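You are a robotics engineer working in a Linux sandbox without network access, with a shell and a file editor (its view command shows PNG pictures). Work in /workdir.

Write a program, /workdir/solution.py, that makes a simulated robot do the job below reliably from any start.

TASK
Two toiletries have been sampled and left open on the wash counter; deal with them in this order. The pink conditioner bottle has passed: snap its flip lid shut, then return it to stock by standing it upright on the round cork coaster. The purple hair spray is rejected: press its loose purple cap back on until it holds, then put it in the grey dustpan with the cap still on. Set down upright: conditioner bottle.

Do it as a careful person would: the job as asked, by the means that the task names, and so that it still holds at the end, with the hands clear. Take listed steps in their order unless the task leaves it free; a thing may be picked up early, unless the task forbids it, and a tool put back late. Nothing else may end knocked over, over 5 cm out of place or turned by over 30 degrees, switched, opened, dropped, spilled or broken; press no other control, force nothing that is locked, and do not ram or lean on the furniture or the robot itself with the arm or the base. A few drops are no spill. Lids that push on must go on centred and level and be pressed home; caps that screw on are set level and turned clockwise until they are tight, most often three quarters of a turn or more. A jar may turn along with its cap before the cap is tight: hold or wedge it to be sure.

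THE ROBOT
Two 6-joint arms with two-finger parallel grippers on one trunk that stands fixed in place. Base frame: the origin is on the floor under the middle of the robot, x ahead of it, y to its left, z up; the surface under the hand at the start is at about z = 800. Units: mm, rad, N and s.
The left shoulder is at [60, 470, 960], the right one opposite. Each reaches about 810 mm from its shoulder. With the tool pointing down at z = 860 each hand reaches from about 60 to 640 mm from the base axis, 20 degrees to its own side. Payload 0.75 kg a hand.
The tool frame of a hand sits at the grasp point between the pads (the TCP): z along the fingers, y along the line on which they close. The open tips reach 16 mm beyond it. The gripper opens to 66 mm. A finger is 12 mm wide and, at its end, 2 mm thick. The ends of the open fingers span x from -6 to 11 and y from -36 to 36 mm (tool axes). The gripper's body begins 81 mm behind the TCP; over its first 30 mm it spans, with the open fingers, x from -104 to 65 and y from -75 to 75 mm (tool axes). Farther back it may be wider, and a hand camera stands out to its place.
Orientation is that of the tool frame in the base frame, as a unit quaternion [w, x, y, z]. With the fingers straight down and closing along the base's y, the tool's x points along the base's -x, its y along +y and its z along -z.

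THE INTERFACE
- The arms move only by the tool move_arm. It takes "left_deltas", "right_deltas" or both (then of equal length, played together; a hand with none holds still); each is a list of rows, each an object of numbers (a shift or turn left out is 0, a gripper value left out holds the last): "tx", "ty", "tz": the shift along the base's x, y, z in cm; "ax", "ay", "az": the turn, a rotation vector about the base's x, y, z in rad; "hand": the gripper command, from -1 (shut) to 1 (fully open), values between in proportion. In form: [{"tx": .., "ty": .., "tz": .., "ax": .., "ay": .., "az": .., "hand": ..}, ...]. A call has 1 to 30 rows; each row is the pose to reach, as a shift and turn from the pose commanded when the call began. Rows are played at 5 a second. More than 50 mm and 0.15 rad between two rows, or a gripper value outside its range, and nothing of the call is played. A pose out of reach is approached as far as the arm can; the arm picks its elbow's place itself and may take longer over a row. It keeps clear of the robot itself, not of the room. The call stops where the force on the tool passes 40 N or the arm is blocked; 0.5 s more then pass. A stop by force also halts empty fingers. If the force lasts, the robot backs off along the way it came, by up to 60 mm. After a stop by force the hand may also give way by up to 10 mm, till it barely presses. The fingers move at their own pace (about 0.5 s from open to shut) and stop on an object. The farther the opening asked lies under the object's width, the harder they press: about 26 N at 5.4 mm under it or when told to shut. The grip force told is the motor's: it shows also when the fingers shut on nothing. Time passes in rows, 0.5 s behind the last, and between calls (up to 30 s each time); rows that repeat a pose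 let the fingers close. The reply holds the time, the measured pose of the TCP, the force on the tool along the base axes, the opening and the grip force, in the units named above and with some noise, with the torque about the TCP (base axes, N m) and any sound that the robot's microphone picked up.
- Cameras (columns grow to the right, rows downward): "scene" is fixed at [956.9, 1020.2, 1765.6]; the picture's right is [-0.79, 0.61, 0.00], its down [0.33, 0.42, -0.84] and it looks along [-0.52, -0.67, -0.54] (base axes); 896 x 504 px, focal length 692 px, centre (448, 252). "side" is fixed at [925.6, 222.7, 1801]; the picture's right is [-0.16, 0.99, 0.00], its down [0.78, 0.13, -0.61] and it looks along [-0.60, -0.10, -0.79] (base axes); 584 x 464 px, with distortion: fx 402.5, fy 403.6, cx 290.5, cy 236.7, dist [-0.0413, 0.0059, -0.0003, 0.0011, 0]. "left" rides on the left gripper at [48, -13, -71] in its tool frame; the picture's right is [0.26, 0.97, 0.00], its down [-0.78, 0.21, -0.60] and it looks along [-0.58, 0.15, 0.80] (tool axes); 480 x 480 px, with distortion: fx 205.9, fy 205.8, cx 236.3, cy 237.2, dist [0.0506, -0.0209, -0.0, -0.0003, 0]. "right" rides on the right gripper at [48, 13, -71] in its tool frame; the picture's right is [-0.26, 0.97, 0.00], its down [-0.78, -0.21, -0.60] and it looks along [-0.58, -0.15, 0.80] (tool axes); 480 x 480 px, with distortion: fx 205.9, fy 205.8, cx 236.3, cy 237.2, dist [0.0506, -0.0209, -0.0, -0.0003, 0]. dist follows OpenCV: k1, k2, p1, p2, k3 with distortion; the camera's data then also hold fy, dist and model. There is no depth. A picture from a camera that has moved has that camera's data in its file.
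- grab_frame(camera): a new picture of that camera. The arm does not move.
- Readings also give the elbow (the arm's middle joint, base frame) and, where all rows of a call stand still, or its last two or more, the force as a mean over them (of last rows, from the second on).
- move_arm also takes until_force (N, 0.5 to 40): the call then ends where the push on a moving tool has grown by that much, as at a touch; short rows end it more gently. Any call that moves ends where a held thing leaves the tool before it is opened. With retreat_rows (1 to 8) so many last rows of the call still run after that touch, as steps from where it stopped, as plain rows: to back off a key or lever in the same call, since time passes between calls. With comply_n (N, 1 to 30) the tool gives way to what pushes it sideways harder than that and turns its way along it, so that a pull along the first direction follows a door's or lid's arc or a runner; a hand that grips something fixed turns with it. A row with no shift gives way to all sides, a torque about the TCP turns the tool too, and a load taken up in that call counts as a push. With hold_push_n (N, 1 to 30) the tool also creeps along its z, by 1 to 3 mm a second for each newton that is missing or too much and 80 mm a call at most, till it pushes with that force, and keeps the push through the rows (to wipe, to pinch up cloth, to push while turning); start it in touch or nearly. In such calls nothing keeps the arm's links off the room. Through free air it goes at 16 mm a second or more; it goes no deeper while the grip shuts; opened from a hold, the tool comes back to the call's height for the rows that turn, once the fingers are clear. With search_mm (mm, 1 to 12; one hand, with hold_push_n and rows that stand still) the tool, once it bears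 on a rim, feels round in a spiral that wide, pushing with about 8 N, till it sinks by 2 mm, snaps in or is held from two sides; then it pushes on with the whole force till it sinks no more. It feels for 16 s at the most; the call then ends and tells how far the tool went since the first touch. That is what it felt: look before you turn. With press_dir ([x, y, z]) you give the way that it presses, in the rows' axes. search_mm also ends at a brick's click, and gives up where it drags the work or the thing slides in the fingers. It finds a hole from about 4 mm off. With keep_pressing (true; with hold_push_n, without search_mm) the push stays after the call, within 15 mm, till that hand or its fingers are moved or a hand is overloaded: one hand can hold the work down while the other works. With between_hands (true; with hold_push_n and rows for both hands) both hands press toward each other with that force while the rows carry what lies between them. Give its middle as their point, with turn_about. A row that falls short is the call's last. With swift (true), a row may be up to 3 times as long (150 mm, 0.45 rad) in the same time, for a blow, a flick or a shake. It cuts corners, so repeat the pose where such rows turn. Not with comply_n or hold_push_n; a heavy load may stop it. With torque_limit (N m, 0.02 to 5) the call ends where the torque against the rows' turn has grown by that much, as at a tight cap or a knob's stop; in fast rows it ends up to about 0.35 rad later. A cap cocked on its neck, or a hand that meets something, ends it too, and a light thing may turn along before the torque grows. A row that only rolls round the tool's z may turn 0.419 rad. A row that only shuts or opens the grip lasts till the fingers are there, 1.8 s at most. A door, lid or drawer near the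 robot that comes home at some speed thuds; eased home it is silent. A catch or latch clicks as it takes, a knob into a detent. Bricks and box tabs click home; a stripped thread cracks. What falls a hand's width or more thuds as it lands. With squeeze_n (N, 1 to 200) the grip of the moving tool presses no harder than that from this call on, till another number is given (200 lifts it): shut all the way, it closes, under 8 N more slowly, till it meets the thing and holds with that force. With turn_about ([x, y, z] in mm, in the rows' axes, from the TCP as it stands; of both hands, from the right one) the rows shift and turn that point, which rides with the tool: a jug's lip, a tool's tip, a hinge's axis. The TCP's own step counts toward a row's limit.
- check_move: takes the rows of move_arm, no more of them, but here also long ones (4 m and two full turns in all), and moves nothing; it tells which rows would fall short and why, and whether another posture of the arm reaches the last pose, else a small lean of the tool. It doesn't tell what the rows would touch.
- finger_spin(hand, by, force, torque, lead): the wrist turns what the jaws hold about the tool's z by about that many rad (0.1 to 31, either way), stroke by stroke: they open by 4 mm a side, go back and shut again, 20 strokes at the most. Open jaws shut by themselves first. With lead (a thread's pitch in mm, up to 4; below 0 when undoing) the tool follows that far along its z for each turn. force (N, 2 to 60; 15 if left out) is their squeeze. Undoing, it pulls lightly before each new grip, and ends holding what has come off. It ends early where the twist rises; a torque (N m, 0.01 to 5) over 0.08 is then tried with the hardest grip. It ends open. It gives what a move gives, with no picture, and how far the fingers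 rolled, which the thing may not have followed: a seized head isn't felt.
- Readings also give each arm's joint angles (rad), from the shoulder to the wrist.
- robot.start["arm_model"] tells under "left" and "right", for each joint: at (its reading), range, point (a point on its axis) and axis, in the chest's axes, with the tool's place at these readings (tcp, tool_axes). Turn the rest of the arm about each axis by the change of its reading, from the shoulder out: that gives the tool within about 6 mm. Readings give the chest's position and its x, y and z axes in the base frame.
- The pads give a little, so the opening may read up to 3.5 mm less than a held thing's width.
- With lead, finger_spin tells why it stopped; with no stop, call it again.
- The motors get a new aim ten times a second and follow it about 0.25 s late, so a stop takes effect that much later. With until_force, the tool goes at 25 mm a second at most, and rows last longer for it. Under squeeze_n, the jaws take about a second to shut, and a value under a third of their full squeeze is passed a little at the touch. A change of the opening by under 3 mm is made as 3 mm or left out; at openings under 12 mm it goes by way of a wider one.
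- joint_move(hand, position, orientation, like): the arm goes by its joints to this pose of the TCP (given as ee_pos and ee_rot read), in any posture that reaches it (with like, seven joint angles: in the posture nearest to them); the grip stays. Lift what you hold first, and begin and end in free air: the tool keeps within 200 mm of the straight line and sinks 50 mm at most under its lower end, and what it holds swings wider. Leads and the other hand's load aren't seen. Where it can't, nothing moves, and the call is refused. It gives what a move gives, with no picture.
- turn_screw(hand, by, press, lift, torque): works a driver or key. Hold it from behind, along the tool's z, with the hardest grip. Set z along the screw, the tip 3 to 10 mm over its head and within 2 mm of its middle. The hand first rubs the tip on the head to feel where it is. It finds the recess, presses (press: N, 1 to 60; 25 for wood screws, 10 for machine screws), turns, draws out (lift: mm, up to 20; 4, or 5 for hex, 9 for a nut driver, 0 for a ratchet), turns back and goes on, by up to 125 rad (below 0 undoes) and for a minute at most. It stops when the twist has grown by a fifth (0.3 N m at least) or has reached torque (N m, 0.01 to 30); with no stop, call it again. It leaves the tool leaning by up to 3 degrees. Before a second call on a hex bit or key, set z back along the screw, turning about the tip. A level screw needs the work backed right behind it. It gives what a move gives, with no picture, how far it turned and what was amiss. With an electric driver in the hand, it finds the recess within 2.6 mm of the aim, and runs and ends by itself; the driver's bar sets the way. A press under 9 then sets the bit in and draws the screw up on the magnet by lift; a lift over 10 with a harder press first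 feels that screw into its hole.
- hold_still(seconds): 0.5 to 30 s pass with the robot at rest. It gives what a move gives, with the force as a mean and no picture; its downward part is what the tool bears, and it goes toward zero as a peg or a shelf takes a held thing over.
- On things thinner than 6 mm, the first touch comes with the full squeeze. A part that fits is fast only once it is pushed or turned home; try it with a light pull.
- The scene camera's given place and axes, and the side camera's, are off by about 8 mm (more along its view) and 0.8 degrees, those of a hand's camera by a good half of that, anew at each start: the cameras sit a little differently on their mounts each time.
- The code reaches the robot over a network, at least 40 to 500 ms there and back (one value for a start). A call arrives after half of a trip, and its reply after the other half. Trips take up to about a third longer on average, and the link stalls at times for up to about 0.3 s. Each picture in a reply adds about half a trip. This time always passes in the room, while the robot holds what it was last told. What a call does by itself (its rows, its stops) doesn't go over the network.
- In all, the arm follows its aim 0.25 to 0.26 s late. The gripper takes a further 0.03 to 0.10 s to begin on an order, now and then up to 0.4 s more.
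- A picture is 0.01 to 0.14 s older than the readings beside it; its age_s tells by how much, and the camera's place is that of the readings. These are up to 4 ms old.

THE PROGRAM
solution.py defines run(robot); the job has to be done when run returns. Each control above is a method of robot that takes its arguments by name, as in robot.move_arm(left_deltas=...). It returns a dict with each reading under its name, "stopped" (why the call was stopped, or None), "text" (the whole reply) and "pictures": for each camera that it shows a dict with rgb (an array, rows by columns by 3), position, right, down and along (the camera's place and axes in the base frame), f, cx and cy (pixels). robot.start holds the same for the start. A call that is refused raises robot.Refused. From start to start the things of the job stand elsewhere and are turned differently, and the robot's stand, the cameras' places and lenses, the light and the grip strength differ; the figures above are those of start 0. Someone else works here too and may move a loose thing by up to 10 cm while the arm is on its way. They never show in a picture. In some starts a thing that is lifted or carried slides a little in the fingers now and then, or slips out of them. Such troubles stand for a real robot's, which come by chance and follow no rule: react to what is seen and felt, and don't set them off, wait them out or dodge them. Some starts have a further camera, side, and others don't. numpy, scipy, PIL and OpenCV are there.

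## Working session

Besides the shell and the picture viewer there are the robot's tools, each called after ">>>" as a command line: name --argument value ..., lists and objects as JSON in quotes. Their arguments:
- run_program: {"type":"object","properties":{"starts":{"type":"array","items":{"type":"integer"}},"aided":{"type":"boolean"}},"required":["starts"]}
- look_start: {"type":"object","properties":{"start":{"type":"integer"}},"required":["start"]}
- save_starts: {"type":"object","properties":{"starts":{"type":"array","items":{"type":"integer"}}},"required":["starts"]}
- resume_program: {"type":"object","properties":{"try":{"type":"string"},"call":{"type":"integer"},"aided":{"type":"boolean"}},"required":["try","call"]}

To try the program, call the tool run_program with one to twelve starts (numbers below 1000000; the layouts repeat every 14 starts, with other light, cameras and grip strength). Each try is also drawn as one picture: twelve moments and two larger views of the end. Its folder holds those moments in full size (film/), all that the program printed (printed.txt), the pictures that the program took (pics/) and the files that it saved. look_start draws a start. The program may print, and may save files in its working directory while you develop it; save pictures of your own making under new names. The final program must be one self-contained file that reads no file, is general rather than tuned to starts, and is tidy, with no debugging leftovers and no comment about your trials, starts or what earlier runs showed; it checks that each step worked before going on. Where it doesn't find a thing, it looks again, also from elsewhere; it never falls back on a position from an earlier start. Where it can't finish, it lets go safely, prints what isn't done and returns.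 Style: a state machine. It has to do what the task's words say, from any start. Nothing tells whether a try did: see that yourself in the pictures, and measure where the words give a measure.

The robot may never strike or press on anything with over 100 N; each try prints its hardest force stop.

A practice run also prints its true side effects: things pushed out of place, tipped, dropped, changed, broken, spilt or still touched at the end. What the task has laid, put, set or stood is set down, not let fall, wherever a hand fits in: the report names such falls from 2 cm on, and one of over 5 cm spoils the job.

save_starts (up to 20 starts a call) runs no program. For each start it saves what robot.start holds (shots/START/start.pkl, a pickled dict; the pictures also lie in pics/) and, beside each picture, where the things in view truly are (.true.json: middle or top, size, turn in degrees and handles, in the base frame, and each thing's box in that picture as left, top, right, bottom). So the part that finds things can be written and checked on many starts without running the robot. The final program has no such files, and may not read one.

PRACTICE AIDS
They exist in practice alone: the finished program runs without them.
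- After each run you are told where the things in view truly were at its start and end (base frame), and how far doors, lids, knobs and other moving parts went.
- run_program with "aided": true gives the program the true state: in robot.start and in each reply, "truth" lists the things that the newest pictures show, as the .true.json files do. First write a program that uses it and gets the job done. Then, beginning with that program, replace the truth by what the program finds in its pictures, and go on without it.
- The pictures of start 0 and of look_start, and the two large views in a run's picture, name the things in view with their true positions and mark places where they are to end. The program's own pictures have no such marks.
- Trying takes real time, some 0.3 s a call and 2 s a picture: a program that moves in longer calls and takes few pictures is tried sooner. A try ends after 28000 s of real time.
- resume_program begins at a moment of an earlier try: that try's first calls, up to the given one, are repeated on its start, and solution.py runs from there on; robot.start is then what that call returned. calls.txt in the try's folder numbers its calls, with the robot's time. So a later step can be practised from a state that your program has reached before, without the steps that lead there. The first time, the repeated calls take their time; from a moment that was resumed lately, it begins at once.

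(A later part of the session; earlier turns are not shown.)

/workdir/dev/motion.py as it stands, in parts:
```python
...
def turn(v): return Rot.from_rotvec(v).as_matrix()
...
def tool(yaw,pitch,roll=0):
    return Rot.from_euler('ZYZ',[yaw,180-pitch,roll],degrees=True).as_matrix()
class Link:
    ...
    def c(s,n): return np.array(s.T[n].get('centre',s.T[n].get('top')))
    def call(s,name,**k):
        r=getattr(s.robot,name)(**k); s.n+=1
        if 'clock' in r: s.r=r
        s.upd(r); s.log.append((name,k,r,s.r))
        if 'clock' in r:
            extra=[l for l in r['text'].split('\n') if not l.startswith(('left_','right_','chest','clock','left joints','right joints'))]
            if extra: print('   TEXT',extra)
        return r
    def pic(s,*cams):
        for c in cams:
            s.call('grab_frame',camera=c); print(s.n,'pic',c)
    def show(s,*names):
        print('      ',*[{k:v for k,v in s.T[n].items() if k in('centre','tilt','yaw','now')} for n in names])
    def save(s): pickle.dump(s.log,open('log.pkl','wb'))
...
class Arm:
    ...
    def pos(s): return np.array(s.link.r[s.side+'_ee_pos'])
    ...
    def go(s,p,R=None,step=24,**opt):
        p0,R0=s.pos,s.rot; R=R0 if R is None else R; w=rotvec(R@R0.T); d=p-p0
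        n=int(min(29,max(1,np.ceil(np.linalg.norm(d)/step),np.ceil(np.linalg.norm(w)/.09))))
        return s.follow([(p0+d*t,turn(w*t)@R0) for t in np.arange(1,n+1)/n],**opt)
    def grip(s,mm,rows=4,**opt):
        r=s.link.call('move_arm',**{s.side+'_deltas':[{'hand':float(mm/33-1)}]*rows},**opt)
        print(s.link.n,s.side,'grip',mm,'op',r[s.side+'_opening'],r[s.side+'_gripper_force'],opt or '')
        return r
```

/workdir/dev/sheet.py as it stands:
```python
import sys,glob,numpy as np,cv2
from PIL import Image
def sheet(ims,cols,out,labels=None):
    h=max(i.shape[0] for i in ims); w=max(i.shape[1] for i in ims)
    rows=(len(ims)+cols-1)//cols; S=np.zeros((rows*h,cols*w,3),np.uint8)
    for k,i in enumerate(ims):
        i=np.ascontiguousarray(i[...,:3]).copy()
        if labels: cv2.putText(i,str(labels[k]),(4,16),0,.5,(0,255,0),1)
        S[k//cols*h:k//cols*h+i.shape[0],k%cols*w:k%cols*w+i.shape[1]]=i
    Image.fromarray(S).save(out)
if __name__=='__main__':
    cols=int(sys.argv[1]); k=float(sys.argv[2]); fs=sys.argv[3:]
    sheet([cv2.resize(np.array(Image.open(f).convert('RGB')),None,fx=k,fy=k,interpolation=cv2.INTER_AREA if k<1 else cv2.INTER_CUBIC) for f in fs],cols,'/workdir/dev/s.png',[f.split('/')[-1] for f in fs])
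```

```bash
cd /workdir; head -32 runs/007_start0/printed.txt; python3 dev/sheet.py 5 0.75 runs/007_start0/pics/*_left.png
```

```text
2 pic scene
       {'centre': [530.0, 69.0, 897.0], 'yaw': -87.0, 'tilt': 0} {'centre': [545.0, 70.0, 1016.0], 'now': 61.7}
3 left moved [-10.9  20.7  35. ] err [-1.5 -0.6 13.7] [-0.2 -1.6 -0.5] F [3.1, 0.3, -8.5] op 0.0 20.1  {'squeeze_n': 200}
4 pic left
5 left moved [  8.  -58.   -4.8] err [-1.5 -0.6 -1.1] [ 0.3  0.  -0. ] F [-15.8, 9.7, -2.2] op 0.0 20.3  
6 pic left
7 left moved [ -1.9   0.3 -15.4] err [-1.4 -0.3 -1.5] [ 0.3  0.4 -0.3] F [2.4, -0.7, 6.4] op 0.0 20.2  
8 pic left
       {'centre': [530.0, 69.0, 897.0], 'yaw': -87.0, 'tilt': 0} {'centre': [542.0, 70.0, 1015.0], 'now': 52.8}
9 left moved [-3.8  0.6 -3.5] err [0.8 0.3 5. ] [-0.3 -0.3  0.4] F [20.0, -8.6, -1.0] op 0.0 20.2  
10 pic left
       {'centre': [530.0, 69.0, 897.0], 'yaw': -87.0, 'tilt': 0} {'centre': [539.0, 70.0, 1013.0], 'now': 44.8}
11 left moved [ -6.7   1.  -14.1] err [0.1 1.3 0.9] [ 0.1 -0.4  0.3] F [20.4, -7.9, -1.1] op 0.0 20.8  
12 pic left
       {'centre': [530.0, 69.0, 897.0], 'yaw': -87.0, 'tilt': 0} {'centre': [531.0, 69.0, 1004.0], 'now': 11.1}
   TEXT ['heard: click']
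13 left moved [-0.4 -1.5 -4.6] err [-0.3 -0.2  3.3] [-0.4 -0.1  0. ] F [-2.3, 0.1, 5.9] op 0.0 20.6  
14 pic left
       {'centre': [530.0, 69.0, 897.0], 'yaw': -87.0, 'tilt': 0} {'centre': [530.0, 69.0, 1000.0], 'now': -0.0}
15 4 [ 523.8   79.9 1011.1] [2.7, -1.3, 8.4] None
       {'centre': [530.0, 69.0, 897.0], 'yaw': -87.0, 'tilt': 0} {'centre': [530.0, 69.0, 1000.0], 'now': -0.0}
16 pic left
17 left moved [ 0.2  0.1 29.1] err [ 0.2  0.1 -0.9] [ 0.3 -0.6  0.1] F [1.7, -1.0, -8.6] op 0.0 20.8  
       {'centre': [530.0, 69.0, 897.0], 'yaw': -87.0, 'tilt': 0} {'centre': [530.0, 69.0, 1000.0], 'now': -0.0}
18 pic left
19 left moved [  6.8  70.2 -12. ] err [ 0.8  1.2 -1.8] [0.4 0.3 0.1] F [18.7, -6.8, -1.8] op 66.0 0.0  
       {'centre': [530.0, 69.0, 897.0], 'yaw': -87.0, 'tilt': 0} {'centre': [530.0, 69.0, 1000.0], 'now': -0.0}
20 pic left
21 left moved [  0.2   0.  -49.7] err [ 1.   1.2 -1.5] [-0.2  0.5  0.3] F [-18.0, 3.5, 0.1] op 66.0 0.1  
22 pic left
23 left moved [ -5.8 -81.3 -52.1] err [-4.8 -0.1 -3.6] [ 0.4 -0.  -0.8] F [-16.5, 8.9, 1.7] op 66.0 0.0  
24 pic left
```

View /workdir/dev/s.png

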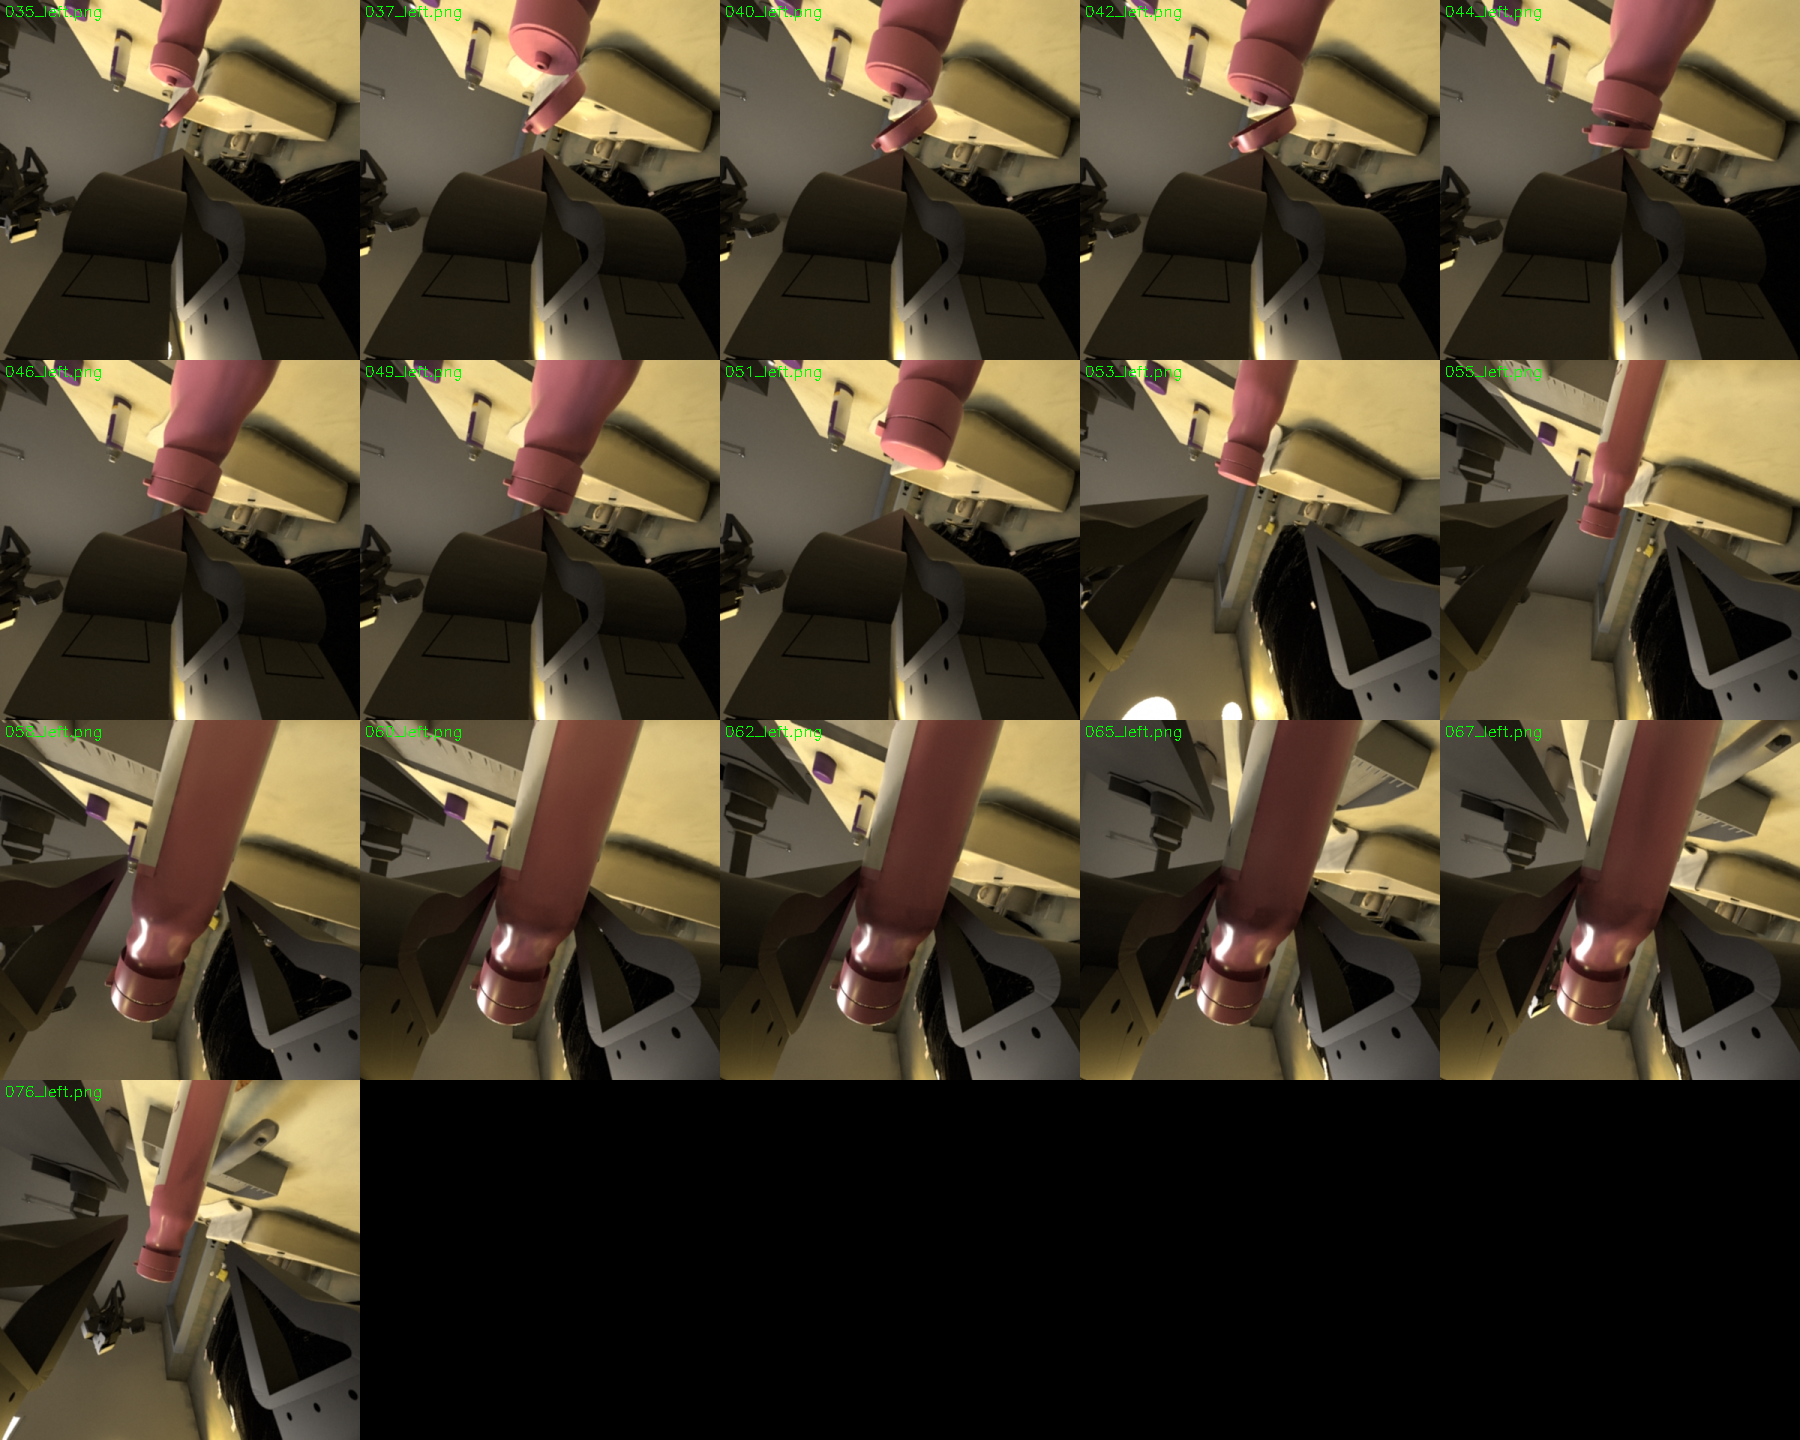

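```bash
cd /workdir; cat > solution.py <<'E'
import sys; sys.path.insert(0,'/workdir/dev')
from motion import *
def run(robot):
    b=Link(robot)
    try: main(b)
    finally: b.save()
def radial(A,p,pitch=45):
    d=p-A.shoulder; return tool(np.degrees(np.arctan2(d[1],d[0])),pitch)
def main(b):
    C,K='lid','hair spray can'
    A=Arm(b,'right'); cap=b.c(C); can=b.c(K)
    R=radial(A,can); top=np.r_[can[:2],960]
    A.go(top-100*R[:,2]+[0,0,20],R); b.pic('right')
    A.go(top-50*R[:,2],R); b.pic('right')
    R=radial(A,cap); g=cap+[0,0,7]
    A.go(g-100*R[:,2]+[0,0,100],R); b.pic('right')
    A.go(g-90*R[:,2],R); b.pic('right')
    A.go(g-45*R[:,2],R,step=12); b.pic('right')
    A.go(g,R,step=12); b.pic('right'); b.show(C)
    A.grip(0); b.pic('right'); b.show(C)
    A.go(g+[0,0,60],R); b.pic('right'); b.show(C)
    A.go(g+[0,0,175],R); b.show(C)
    R=radial(A,can)
    A.go(np.r_[can[:2],1000],R); b.pic('right'); b.show(C,K)
    for i in range(2):
        A.go(A.pos+np.r_[can[:2],985]-b.c(C),R); b.pic('right'); b.show(C,K)
    for z in (975,965,958,952,946,940,934):
        A.go(A.pos+np.r_[can[:2],z]-b.c(C),R,step=5); b.show(C,K); b.pic('right')
    for f in (4,8,12,16,20,25):
        r=b.call('move_arm',right_deltas=[{}]*10,hold_push_n=f,press_dir=[0,0,-1]); print(b.n,f,A.pos,r['right_force'],r['stopped']); b.show(C,K); b.pic('right')
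    A.go(A.pos+[0,0,25],R,step=5); b.show(C,K); b.pic('right')
E
```

```text
(no output)
```

>>> run_program --starts '[0]' --aided true

```text
start 0: the program ran to its end; ended at 49 s after 51 calls; force stops 0; side effects: hair spray/cap is still touched; picture: runs/008_start0/film.png
truly, at the start (base frame, mm): conditioner bottle flip lid middle [565.0, 70.0, 1012.0], turned to 120.0 degrees (shut 0.0, open 150.0); conditioner bottle middle [530.0, 70.0, 897.0], turned -90.0 degrees; coaster middle [350.0, 120.0, 803.0], turned -90.0 degrees; hair spray can middle [437.0, -367.0, 877.0], turned -88.0 degrees; dustpan top [420.0, -70.0, 805.0], turned -90.0 degrees; lid middle [340.0, -280.0, 821.0], turned -90.0 degrees; dustpan middle [420.0, -32.0, 832.0], turned -90.0 degrees
truly, at the end (base frame, mm): conditioner bottle flip lid middle [565.0, 70.0, 1012.0], turned to 120.0 degrees (shut 0.0, open 150.0); conditioner bottle middle [530.0, 70.0, 897.0], turned -90.0 degrees; coaster middle [350.0, 120.0, 803.0], turned -90.0 degrees; hair spray can middle [437.0, -364.0, 877.0], turned -89.0 degrees; dustpan top [420.0, -70.0, 805.0], turned -90.0 degrees; lid middle [437.0, -364.0, 944.0], turned -111.0 degrees; towel middle [647.0, -414.0, 841.0], its own corners [[559.0, -227.0, 809.0], [519.0, -588.0, 809.0], [756.0, -595.0, 834.0], [756.0, -231.0, 832.0]], 45% lying open; dustpan middle [420.0, -32.0, 832.0], turned -90.0 degrees
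truly, parts that move: conditioner bottle flip lid turns from 0 (shut) to 150 (open) degrees: 120 at the start, 120 to 120 on the way, 120 at the end; top left vanity drawer slides from 0 (shut) to 465 (open) mm: 0 at the start, 0 to 0 on the way, 0 at the end
0.0, 'tilt': 3} {'centre': [437.0, -367.0, 877.0], 'yaw': -88.0, 'tilt': 0}
29 pic right
30 right moved [-0.9 -1.7 -7.8] err [-0.9 -1.7 -0.8] [-0.2  0.  -0.4] F [1.5, -0.4, 7.0] op 46.2 26.3  
       {'centre': [436.0, -368.0, 951.0], 'yaw': -110.0, 'tilt': 2} {'centre': [437.0, -367.0, 877.0], 'yaw': -88.0, 'tilt': 0}
31 pic right
32 right moved [ 2.5  0.  -4.9] err [ 1.5 -1.   0.1] [-0.1 -0.1 -0.4] F [2.1, -0.7, 7.5] op 46.2 26.3  
       {'centre': [439.0, -369.0, 946.0], 'yaw': -110.0, 'tilt': 2} {'centre': [438.0, -368.0, 877.0], 'yaw': -89.0, 'tilt': 0}
33 pic right
34 right moved [ 0.1  2.9 -1. ] err [2.1 0.9 5. ] [ 0.1 -0.9  0.3] F [2.5, 0.8, 11.6] op 46.2 26.3  
       {'centre': [439.0, -366.0, 945.0], 'yaw': -110.0, 'tilt': 3} {'centre': [439.0, -366.0, 877.0], 'yaw': -89.0, 'tilt': 1}
35 pic right
   TEXT ['heard: snap']
36 right moved [ 1.2  0.3 -1.2] err [3.2 1.3 9.8] [ 0.1 -2.   0.7] F [-5.1, -4.3, 15.4] op 46.2 26.1  
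       {'centre': [441.0, -366.0, 944.0], 'yaw': -109.0, 'tilt': 0} {'centre': [440.0, -366.0, 877.0], 'yaw': -88.0, 'tilt': 1}
37 pic right
38 4 [ 435.6 -360.2  951.1] [-4.6, -5.1, 10.9] None
       {'centre': [440.0, -366.0, 944.0], 'yaw': -110.0, 'tilt': 1} {'centre': [439.0, -366.0, 877.0], 'yaw': -88.0, 'tilt': 1}
39 pic right
40 8 [ 435.6 -360.1  951.1] [-2.8, -0.4, 17.8] None
       {'centre': [440.0, -366.0, 944.0], 'yaw': -110.0, 'tilt': 1} {'centre': [439.0, -366.0, 877.0], 'yaw': -88.0, 'tilt': 1}
41 pic right
42 12 [ 435.7 -359.9  951. ] [-3.4, -2.4, 15.8] None
       {'centre': [440.0, -366.0, 944.0], 'yaw': -110.0, 'tilt': 1} {'centre': [440.0, -366.0, 877.0], 'yaw': -88.0, 'tilt': 1}
43 pic right
44 16 [ 437.7 -359.1  950.9] [-2.8, 0.2, 25.1] None
       {'centre': [443.0, -365.0, 945.0], 'yaw': -109.0, 'tilt': 1} {'centre': [441.0, -365.0, 878.0], 'yaw': -88.0, 'tilt': 1}
45 pic right
46 20 [ 440.5 -358.1  951. ] [-6.1, 1.4, 28.9] None
       {'centre': [446.0, -364.0, 945.0], 'yaw': -109.0, 'tilt': 3} {'centre': [443.0, -365.0, 878.0], 'yaw': -88.0, 'tilt': 3}
47 pic right
48 25 [ 444.4 -355.9  951.1] [-8.0, 8.1, 33.7] None
       {'centre': [451.0, -362.0, 945.0], 'yaw': -108.0, 'tilt': 4} {'centre': [446.0, -364.0, 878.0], 'yaw': -87.0, 'tilt': 4}
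49 pic right
50 right moved [-10.3  -3.2  -1.7] err [-10.3  -3.2 -26.7] [-1.4  3.7  0. ] F [-1.4, 0.2, -4.1] op 46.2 25.9  
       {'centre': [437.0, -364.0, 944.0], 'yaw': -111.0, 'tilt': 0} {'centre': [437.0, -364.0, 877.0], 'yaw': -89.0, 'tilt': 0}
51 pic right
```

```bash
cd /workdir; head -44 runs/008_start0/printed.txt; python3 dev/sheet.py 4 0.95 $(ls runs/008_start0/pics/*_right.png | sed -n '2p;3p;5p;6p;7p;8p;10p;12p;13p;15p;17p;25p')
```

```text
1 right moved [  80.6 -178.4 -126.1] err [-0.9  0.1 -1.1] [-0.5  0.7  0.1] F [9.4, 3.3, 5.4] op 66.0 0.2  
2 pic right
3 right moved [ 34.    7.  -55.7] err [-1.  -2.2 -1.5] [ 0.1  0.1 -0.2] F [1.4, 0.9, 7.5] op 66.0 0.0  
4 pic right
5 right moved [-119.    58.8    6.2] err [1.4 0.  1.4] [ 0.7 -0.6 -0.2] F [9.0, 5.1, 2.3] op 66.0 0.1  
6 pic right
7 right moved [   1.4    5.  -110. ] err [-3.   1.  -1.5] [-0.3  0.3  0.7] F [1.0, 1.2, 7.6] op 66.0 0.0  
8 pic right
9 right moved [ 29.6  14.2 -31.7] err [ 0.2 -2.6 -1.4] [-0.2  0.3 -0.5] F [-7.9, -6.2, 5.9] op 66.0 0.2  
10 pic right
11 right moved [ 24.2  20.1 -31.7] err [-1.9 -0.4 -1.3] [-0.2  0.2 -0.2] F [-7.4, -4.9, 6.8] op 66.0 0.1  
12 pic right
       {'centre': [342.0, -281.0, 821.0], 'yaw': -91.0, 'tilt': 0}
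13 right grip 0 op 44.7 25.1 
14 pic right
       {'centre': [347.0, -287.0, 823.0], 'yaw': -91.0, 'tilt': 2}
15 right moved [ 3.2 -1.7 62.4] err [ 2.2 -0.4  0.9] [ 0.1 -0.3 -0.5] F [-1.9, 0.3, -11.2] op 44.4 25.0  
16 pic right
       {'centre': [348.0, -287.0, 882.0], 'yaw': -92.0, 'tilt': 2}
17 right moved [ -0.9   0.4 114.3] err [1.3 0.  0.2] [ 0.1 -0.4  0.1] F [0.7, 1.6, -9.7] op 44.4 25.1  
       {'centre': [349.0, -289.0, 996.0], 'yaw': -92.0, 'tilt': 2}
18 right moved [ 93.5 -87.8  -4.9] err [-2.2 -0.8 -1.7] [-0.   0.8  0.2] F [-10.7, -2.4, -2.1] op 44.4 24.6  
19 pic right
       {'centre': [439.0, -372.0, 991.0], 'yaw': -110.0, 'tilt': 2} {'centre': [437.0, -367.0, 877.0], 'yaw': -88.0, 'tilt': 0}
20 right moved [-0.6  4.9 -5.7] err [ 1.4 -0.1  0.3] [-0.1  0.3 -0.2] F [1.1, 0.6, 6.6] op 44.4 25.2  
21 pic right
       {'centre': [438.0, -367.0, 985.0], 'yaw': -110.0, 'tilt': 2} {'centre': [437.0, -367.0, 877.0], 'yaw': -88.0, 'tilt': 0}
22 right moved [-1.   1.2  0.1] err [-0.   1.2  0.1] [-0.  -0.5 -0. ] F [13.5, 2.5, 0.7] op 44.4 24.9  
23 pic right
       {'centre': [437.0, -366.0, 985.0], 'yaw': -110.0, 'tilt': 3} {'centre': [437.0, -367.0, 877.0], 'yaw': -88.0, 'tilt': 0}
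24 right moved [  0.   -0.8 -10.9] err [-0.   0.2 -0.9] [ 0.   0.4 -0.2] F [-0.6, 1.4, 5.7] op 45.6 26.1  
       {'centre': [437.0, -367.0, 974.0], 'yaw': -110.0, 'tilt': 2} {'centre': [437.0, -367.0, 877.0], 'yaw': -88.0, 'tilt': 0}
25 pic right
26 right moved [-0.9  0.6 -8.3] err [-0.9  0.6  0.7] [0.  0.2 0.5] F [1.6, 2.8, 5.7] op 46.2 26.0  
       {'centre': [436.0, -367.0, 966.0], 'yaw': -109.0, 'tilt': 2} {'centre': [437.0, -367.0, 877.0], 'yaw': -88.0, 'tilt': 0}
27 pic right
28 right moved [ 0.7  0.4 -7.3] err [-0.3  0.4  0.7] [ 0.  -0.3  0.1] F [1.2, 1.3, 7.4] op 46.2 25.7  
       {'centre': [437.0, -367.0, 959.0], 'yaw': -110.0, 'tilt': 3} {'centre': [437.0, -367.0, 877.0], 'yaw': -88.0, 'tilt': 0}
29 pic right
30 right moved [-0.9 -1.7 -7.8] err [-0.9 -1.7 -0.8] [-0.2  0.  -0.4] F [1.5, -0.4, 7.0] op 46.2 26.3  
       {'centre': [436.0, -368.0, 951.0], 'yaw': -110.0, 'tilt': 2} {'centre': [437.0, -367.0, 877.0], 'yaw': -88.0, 'tilt': 0}
31 pic right
32 right moved [ 2.5  0.  -4.9] err [ 1.5 -1.   0.1] [-0.1 -0.1 -0.4] F [2.1, -0.7, 7.5] op 46.2 26.3  
       {'centre': [439.0, -369.0, 946.0], 'yaw': -110.0, 'tilt': 2} {'centre': [438.0, -368.0, 877.0], 'yaw': -89.0, 'tilt': 0}
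```

View /workdir/dev/s.png

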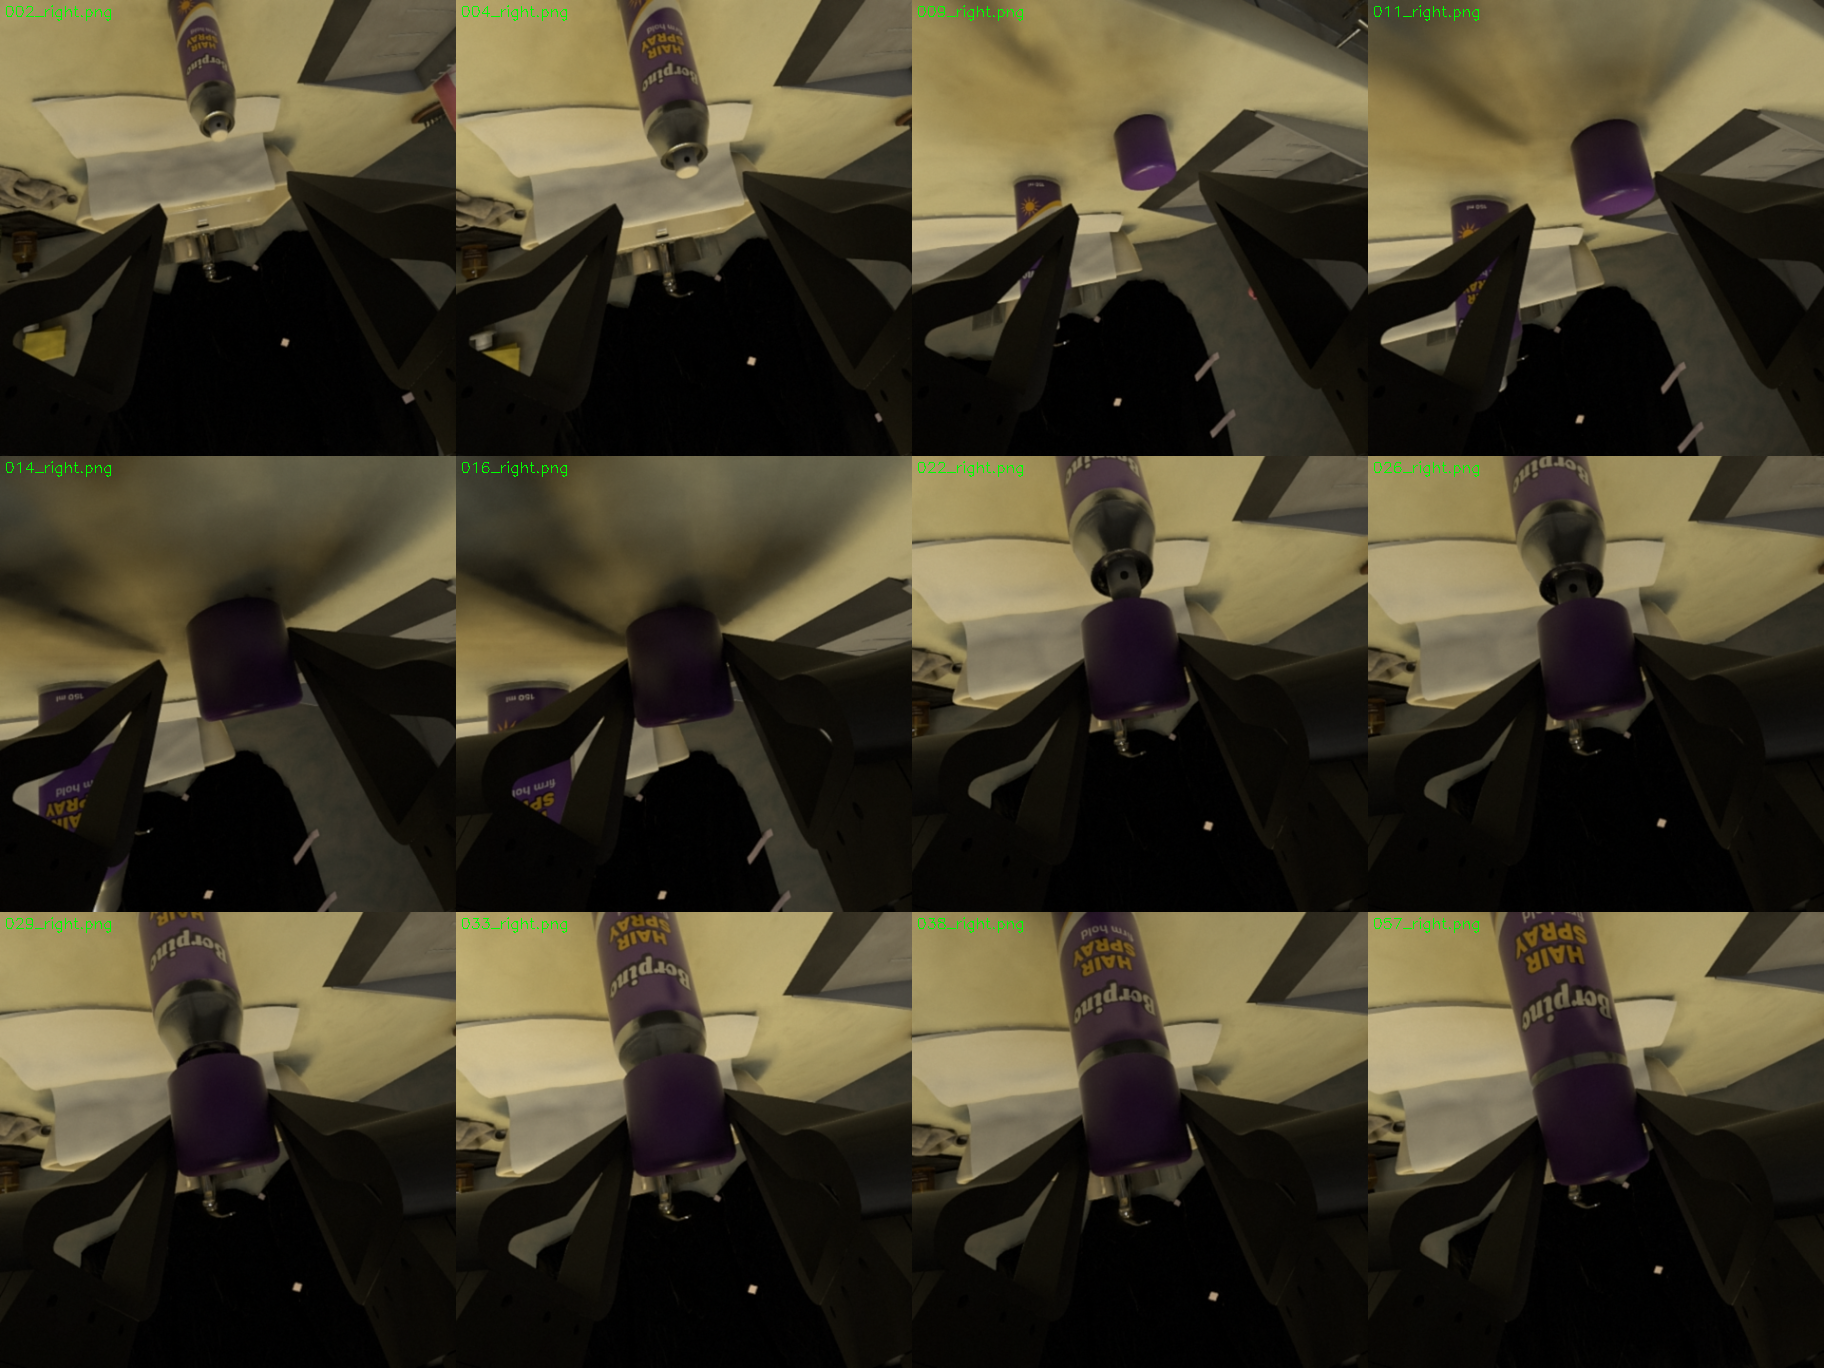

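```bash
cd /workdir; cat > solution.py <<'E'
import sys; sys.path.insert(0,'/workdir/dev')
from motion import *
def run(robot):
    b=Link(robot)
    try: main(b)
    finally: b.save()
def main(b):
    C,K='lid','hair spray can'
    b.pic('right'); b.quiet=True
    A=Arm(b,'right'); R=A.rot
    for off,tilt in(((4,0),0),((0,4),0),((-6,0),0),((0,-6),0),((8,0),0),((0,8),0),((0,3),6)):
        can=b.c(K); Rt=turn([np.radians(tilt),0,0])@R
        for i in range(3): A.go(A.pos+np.r_[can[:2]+off,982]-b.c(C),Rt)
        print('OFF',off,tilt); b.show(C,K); p=A.pos
        for dz in (10,18,24,30,36):
            r=A.go(p-[0,0,dz],Rt,step=4); b.show(C,K)
            if A.pos[2]>p[2]-dz+4: print('blocked',r['right_force']); break
        if tilt: break
        A.go(p,Rt,step=6)
    for f in (6,10,14,18):
        r=b.call('move_arm',right_deltas=[{}]*10,hold_push_n=f,press_dir=[0,0,-1]); print(b.n,f,A.pos,r['right_force'],r['stopped']); b.show(C,K)
        if 'snap' in r['text']: break
    b.pic('right')
    A.grip(66); b.show(C,K); b.pic('right')
E
```

```text
(no output)
```

>>> resume_program --try "008_start0" --call 22 --aided true

```text
start 0: the program ran to its end; ended at 103 s after 64 calls; force stops 0; side effects: none; picture: runs/009_start0/film.png
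truly, at the start (base frame, mm): conditioner bottle flip lid middle [565.0, 70.0, 1012.0], turned to 120.0 degrees (shut 0.0, open 150.0); conditioner bottle middle [530.0, 70.0, 897.0], turned -90.0 degrees; coaster middle [350.0, 120.0, 803.0], turned -90.0 degrees; hair spray can middle [437.0, -367.0, 877.0], turned -88.0 degrees; dustpan top [420.0, -70.0, 805.0], turned -90.0 degrees; lid middle [340.0, -280.0, 821.0], turned -90.0 degrees; dustpan middle [420.0, -32.0, 832.0], turned -90.0 degrees
truly, at the end (base frame, mm): conditioner bottle flip lid middle [565.0, 70.0, 1012.0], turned to 120.0 degrees (shut 0.0, open 150.0); conditioner bottle middle [530.0, 70.0, 897.0], turned -90.0 degrees; coaster middle [350.0, 120.0, 803.0], turned -90.0 degrees; hair spray can middle [437.0, -365.0, 877.0], turned -88.0 degrees; dustpan top [420.0, -70.0, 805.0], turned -90.0 degrees; lid middle [437.0, -365.0, 945.0], turned -105.0 degrees; towel middle [647.0, -414.0, 841.0], its own corners [[559.0, -227.0, 809.0], [519.0, -588.0, 809.0], [756.0, -595.0, 834.0], [756.0, -231.0, 832.0]], 45% lying open; dustpan middle [420.0, -32.0, 832.0], turned -90.0 degrees
truly, parts that move: conditioner bottle flip lid turns from 0 (shut) to 150 (open) degrees: 120 at the start, 120 to 120 on the way, 120 at the end; top left vanity drawer slides from 0 (shut) to 465 (open) mm: 0 at the start, 0 to 0 on the way, 0 at the end
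aw': -110.0, 'tilt': 3} {'centre': [436.0, -366.0, 877.0], 'yaw': -88.0, 'tilt': 0}
       {'centre': [446.0, -367.0, 962.0], 'yaw': -110.0, 'tilt': 3} {'centre': [437.0, -366.0, 877.0], 'yaw': -88.0, 'tilt': 0}
       {'centre': [447.0, -367.0, 960.0], 'yaw': -110.0, 'tilt': 1} {'centre': [436.0, -366.0, 877.0], 'yaw': -88.0, 'tilt': 0}
blocked [-0.2, 1.8, 14.8]
OFF (0, 8) 0
       {'centre': [436.0, -358.0, 982.0], 'yaw': -110.0, 'tilt': 3} {'centre': [436.0, -366.0, 877.0], 'yaw': -88.0, 'tilt': 0}
       {'centre': [436.0, -358.0, 971.0], 'yaw': -110.0, 'tilt': 3} {'centre': [436.0, -366.0, 877.0], 'yaw': -88.0, 'tilt': 0}
       {'centre': [436.0, -360.0, 965.0], 'yaw': -110.0, 'tilt': 3} {'centre': [436.0, -366.0, 877.0], 'yaw': -88.0, 'tilt': 0}
       {'centre': [438.0, -359.0, 961.0], 'yaw': -110.0, 'tilt': 2} {'centre': [437.0, -366.0, 877.0], 'yaw': -88.0, 'tilt': 1}
       {'centre': [439.0, -359.0, 961.0], 'yaw': -110.0, 'tilt': 1} {'centre': [438.0, -366.0, 877.0], 'yaw': -88.0, 'tilt': 1}
blocked [-2.2, 1.1, 14.7]
OFF (0, 3) 6
       {'centre': [436.0, -362.0, 982.0], 'yaw': -109.0, 'tilt': 8} {'centre': [436.0, -366.0, 877.0], 'yaw': -88.0, 'tilt': 0}
       {'centre': [436.0, -361.0, 972.0], 'yaw': -110.0, 'tilt': 8} {'centre': [436.0, -366.0, 877.0], 'yaw': -88.0, 'tilt': 0}
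       {'centre': [436.0, -363.0, 965.0], 'yaw': -110.0, 'tilt': 8} {'centre': [436.0, -366.0, 877.0], 'yaw': -88.0, 'tilt': 0}
       {'centre': [438.0, -361.0, 964.0], 'yaw': -109.0, 'tilt': 8} {'centre': [437.0, -365.0, 877.0], 'yaw': -88.0, 'tilt': 1}
blocked [1.4, -0.8, 9.2]
58 6 [ 433.2 -360.6  968.4] [0.9, -2.5, 10.5] None
       {'centre': [438.0, -362.0, 963.0], 'yaw': -109.0, 'tilt': 8} {'centre': [437.0, -366.0, 877.0], 'yaw': -87.0, 'tilt': 0}
59 10 [ 435.5 -360.4  968.3] [-0.5, -4.9, 13.3] None
       {'centre': [441.0, -362.0, 964.0], 'yaw': -109.0, 'tilt': 8} {'centre': [438.0, -366.0, 877.0], 'yaw': -87.0, 'tilt': 1}
60 14 [ 437.1 -360.5  966.7] [-1.3, -8.0, 16.8] None
       {'centre': [443.0, -361.0, 963.0], 'yaw': -109.0, 'tilt': 7} {'centre': [439.0, -366.0, 878.0], 'yaw': -87.0, 'tilt': 1}
61 18 [ 439.  -361.5  945.8] [0.3, -2.4, 8.0] None
       {'centre': [450.0, -362.0, 950.0], 'yaw': -105.0, 'tilt': 22} {'centre': [438.0, -364.0, 878.0], 'yaw': -87.0, 'tilt': 2}
62 pic right
63 right grip 66 op 66.0 0.0 
       {'centre': [437.0, -365.0, 945.0], 'yaw': -105.0, 'tilt': 0} {'centre': [437.0, -365.0, 877.0], 'yaw': -88.0, 'tilt': 0}
64 pic right
```

```bash
cd /workdir; sed -e "s/'centre'://g;s/'yaw': -\?[0-9.]*,//g" runs/009_start0/printed.txt
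```

```text
1 pic right
OFF (4, 0) 0
       { [440.0, -366.0, 982.0],  'tilt': 3} { [437.0, -367.0, 877.0],  'tilt': 0}
       { [438.0, -366.0, 971.0],  'tilt': 2} { [437.0, -367.0, 877.0],  'tilt': 0}
       { [440.0, -366.0, 964.0],  'tilt': 2} { [437.0, -367.0, 877.0],  'tilt': 0}
       { [439.0, -366.0, 960.0],  'tilt': 3} { [437.0, -367.0, 877.0],  'tilt': 0}
       { [440.0, -366.0, 953.0],  'tilt': 3} { [438.0, -366.0, 877.0],  'tilt': 1}
       { [440.0, -368.0, 947.0],  'tilt': 2} { [439.0, -367.0, 878.0],  'tilt': 1}
OFF (0, 4) 0
       { [437.0, -364.0, 982.0],  'tilt': 2} { [437.0, -367.0, 877.0],  'tilt': 0}
       { [437.0, -365.0, 971.0],  'tilt': 2} { [437.0, -367.0, 877.0],  'tilt': 0}
       { [437.0, -363.0, 964.0],  'tilt': 3} { [437.0, -367.0, 877.0],  'tilt': 0}
       { [437.0, -364.0, 958.0],  'tilt': 3} { [437.0, -367.0, 877.0],  'tilt': 0}
       { [437.0, -366.0, 952.0],  'tilt': 2} { [437.0, -367.0, 877.0],  'tilt': 0}
       { [437.0, -365.0, 946.0],  'tilt': 2} { [437.0, -365.0, 877.0],  'tilt': 1}
OFF (-6, 0) 0
       { [432.0, -367.0, 982.0],  'tilt': 2} { [437.0, -366.0, 877.0],  'tilt': 0}
       { [433.0, -368.0, 972.0],  'tilt': 2} { [437.0, -366.0, 877.0],  'tilt': 0}
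       { [433.0, -368.0, 965.0],  'tilt': 2} { [437.0, -366.0, 877.0],  'tilt': 0}
       { [433.0, -367.0, 958.0],  'tilt': 3} { [437.0, -366.0, 877.0],  'tilt': 0}
       { [432.0, -366.0, 953.0],  'tilt': 3} { [436.0, -366.0, 877.0],  'tilt': 1}
       { [432.0, -368.0, 946.0],  'tilt': 3} { [434.0, -367.0, 878.0],  'tilt': 1}
OFF (0, -6) 0
       { [435.0, -372.0, 980.0],  'tilt': 2} { [436.0, -366.0, 877.0],  'tilt': 0}
       { [434.0, -371.0, 970.0],  'tilt': 3} { [436.0, -366.0, 877.0],  'tilt': 0}
       { [436.0, -373.0, 962.0],  'tilt': 3} { [436.0, -366.0, 877.0],  'tilt': 0}
       { [437.0, -373.0, 960.0],  'tilt': 3} { [436.0, -366.0, 877.0],  'tilt': 0}
blocked [0.7, 0.5, 11.9]
OFF (8, 0) 0
       { [444.0, -366.0, 983.0],  'tilt': 3} { [436.0, -366.0, 877.0],  'tilt': 0}
       { [445.0, -365.0, 974.0],  'tilt': 3} { [436.0, -366.0, 877.0],  'tilt': 0}
       { [446.0, -367.0, 966.0],  'tilt': 3} { [436.0, -366.0, 877.0],  'tilt': 0}
       { [446.0, -367.0, 962.0],  'tilt': 3} { [437.0, -366.0, 877.0],  'tilt': 0}
       { [447.0, -367.0, 960.0],  'tilt': 1} { [436.0, -366.0, 877.0],  'tilt': 0}
blocked [-0.2, 1.8, 14.8]
OFF (0, 8) 0
       { [436.0, -358.0, 982.0],  'tilt': 3} { [436.0, -366.0, 877.0],  'tilt': 0}
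       { [436.0, -358.0, 971.0],  'tilt': 3} { [436.0, -366.0, 877.0],  'tilt': 0}
       { [436.0, -360.0, 965.0],  'tilt': 3} { [436.0, -366.0, 877.0],  'tilt': 0}
       { [438.0, -359.0, 961.0],  'tilt': 2} { [437.0, -366.0, 877.0],  'tilt': 1}
       { [439.0, -359.0, 961.0],  'tilt': 1} { [438.0, -366.0, 877.0],  'tilt': 1}
blocked [-2.2, 1.1, 14.7]
OFF (0, 3) 6
       { [436.0, -362.0, 982.0],  'tilt': 8} { [436.0, -366.0, 877.0],  'tilt': 0}
       { [436.0, -361.0, 972.0],  'tilt': 8} { [436.0, -366.0, 877.0],  'tilt': 0}
       { [436.0, -363.0, 965.0],  'tilt': 8} { [436.0, -366.0, 877.0],  'tilt': 0}
       { [438.0, -361.0, 964.0],  'tilt': 8} { [437.0, -365.0, 877.0],  'tilt': 1}
blocked [1.4, -0.8, 9.2]
58 6 [ 433.2 -360.6  968.4] [0.9, -2.5, 10.5] None
       { [438.0, -362.0, 963.0],  'tilt': 8} { [437.0, -366.0, 877.0],  'tilt': 0}
59 10 [ 435.5 -360.4  968.3] [-0.5, -4.9, 13.3] None
       { [441.0, -362.0, 964.0],  'tilt': 8} { [438.0, -366.0, 877.0],  'tilt': 1}
60 14 [ 437.1 -360.5  966.7] [-1.3, -8.0, 16.8] None
       { [443.0, -361.0, 963.0],  'tilt': 7} { [439.0, -366.0, 878.0],  'tilt': 1}
61 18 [ 439.  -361.5  945.8] [0.3, -2.4, 8.0] None
       { [450.0, -362.0, 950.0],  'tilt': 22} { [438.0, -364.0, 878.0],  'tilt': 2}
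62 pic right
63 right grip 66 op 66.0 0.0 
       { [437.0, -365.0, 945.0],  'tilt': 0} { [437.0, -365.0, 877.0],  'tilt': 0}
64 pic right
```

```bash
cd /workdir; python3 - <<'E'
import numpy as np,cv2,glob,sys
sys.path.insert(0,'dev'); from sheet import sheet
from PIL import Image
def c(f,x0,y0,w,h,k,g=.6):
    im=np.array(Image.open(f).convert('RGB'))[y0:y0+h,x0:x0+w]; im=(255*(im/255.)**g).astype(np.uint8)
    return cv2.resize(im,None,fx=k,fy=k,interpolation=cv2.INTER_CUBIC)[::-1,::-1]
sheet([c('runs/008_start0/pics/022_right.png',130,0,200,300,3),c('runs/008_start0/pics/004_right.png',150,0,150,225,4),c('runs/007_start0/pics/055_left.png',160,0,160,260,3.5)],3,'dev/s.png')
E
python3 - <<'E'
import pickle
L=pickle.load(open('/workdir/runs/008_start0/log.pkl','rb'))
print(L[2][2]['truth']); print(L[2][2]['taken'])
E
```

```text
[{'name': 'conditioner bottle flip lid', 'centre': [565.0, 70.0, 1012.0], 'handles': [[572.0, 70.0, 1033.0]], 'moves': 'turns', 'axis': [0.0, 1.0, 0.0], 'pivot': [551.0, 70.0, 996.0], 'now': 120.0, 'shut_open': [0.0, 150.0]}, {'name': 'conditioner bottle', 'centre': [530.0, 70.0, 897.0], 'size': [76.0, 44.0, 195.0], 'yaw': -90.0, 'tilt': 0, 'foot_top_z': [800.0, 995.0]}, {'name': 'coaster', 'centre': [350.0, 120.0, 803.0], 'size': [100.0, 100.0, 6.0], 'yaw': -90.0, 'tilt': 0, 'foot_top_z': [800.0, 806.0]}, {'name': 'hair spray can', 'centre': [437.0, -367.0, 877.0], 'size': [48.0, 48.0, 154.0], 'yaw': -88.0, 'tilt': 0, 'foot_top_z': [800.0, 954.0]}, {'name': 'dustpan', 'top': [420.0, -70.0, 805.0], 'size': [143.0, 202.0], 'yaw': -90.0}, {'name': 'lid', 'centre': [340.0, -280.0, 821.0], 'size': [48.0, 48.0, 43.0], 'yaw': -90.0, 'tilt': 0, 'foot_top_z': [800.0, 843.0]}, {'name': 'towel', 'centre': [647.0, -414.0, 841.0], 'corners': [[756.0, -231.0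, 832.0], [559.0, -227.0, 809.0], [519.0, -588.0, 809.0], [756.0, -595.0, 834.0]], 'top_z': 927.0, 'own_corners': [[559.0, -227.0, 809.0], [519.0, -588.0, 809.0], [756.0, -595.0, 834.0], [756.0, -231.0, 832.0]], 'lies_open': 0.45}, {'name': 'dustpan', 'centre': [420.0, -32.0, 832.0], 'size': [343.0, 245.0, 64.0], 'yaw': -90.0, 'tilt': 0, 'foot_top_z': [800.0, 864.0], 'handles': [[420.0, 87.0, 849.0]]}]
```

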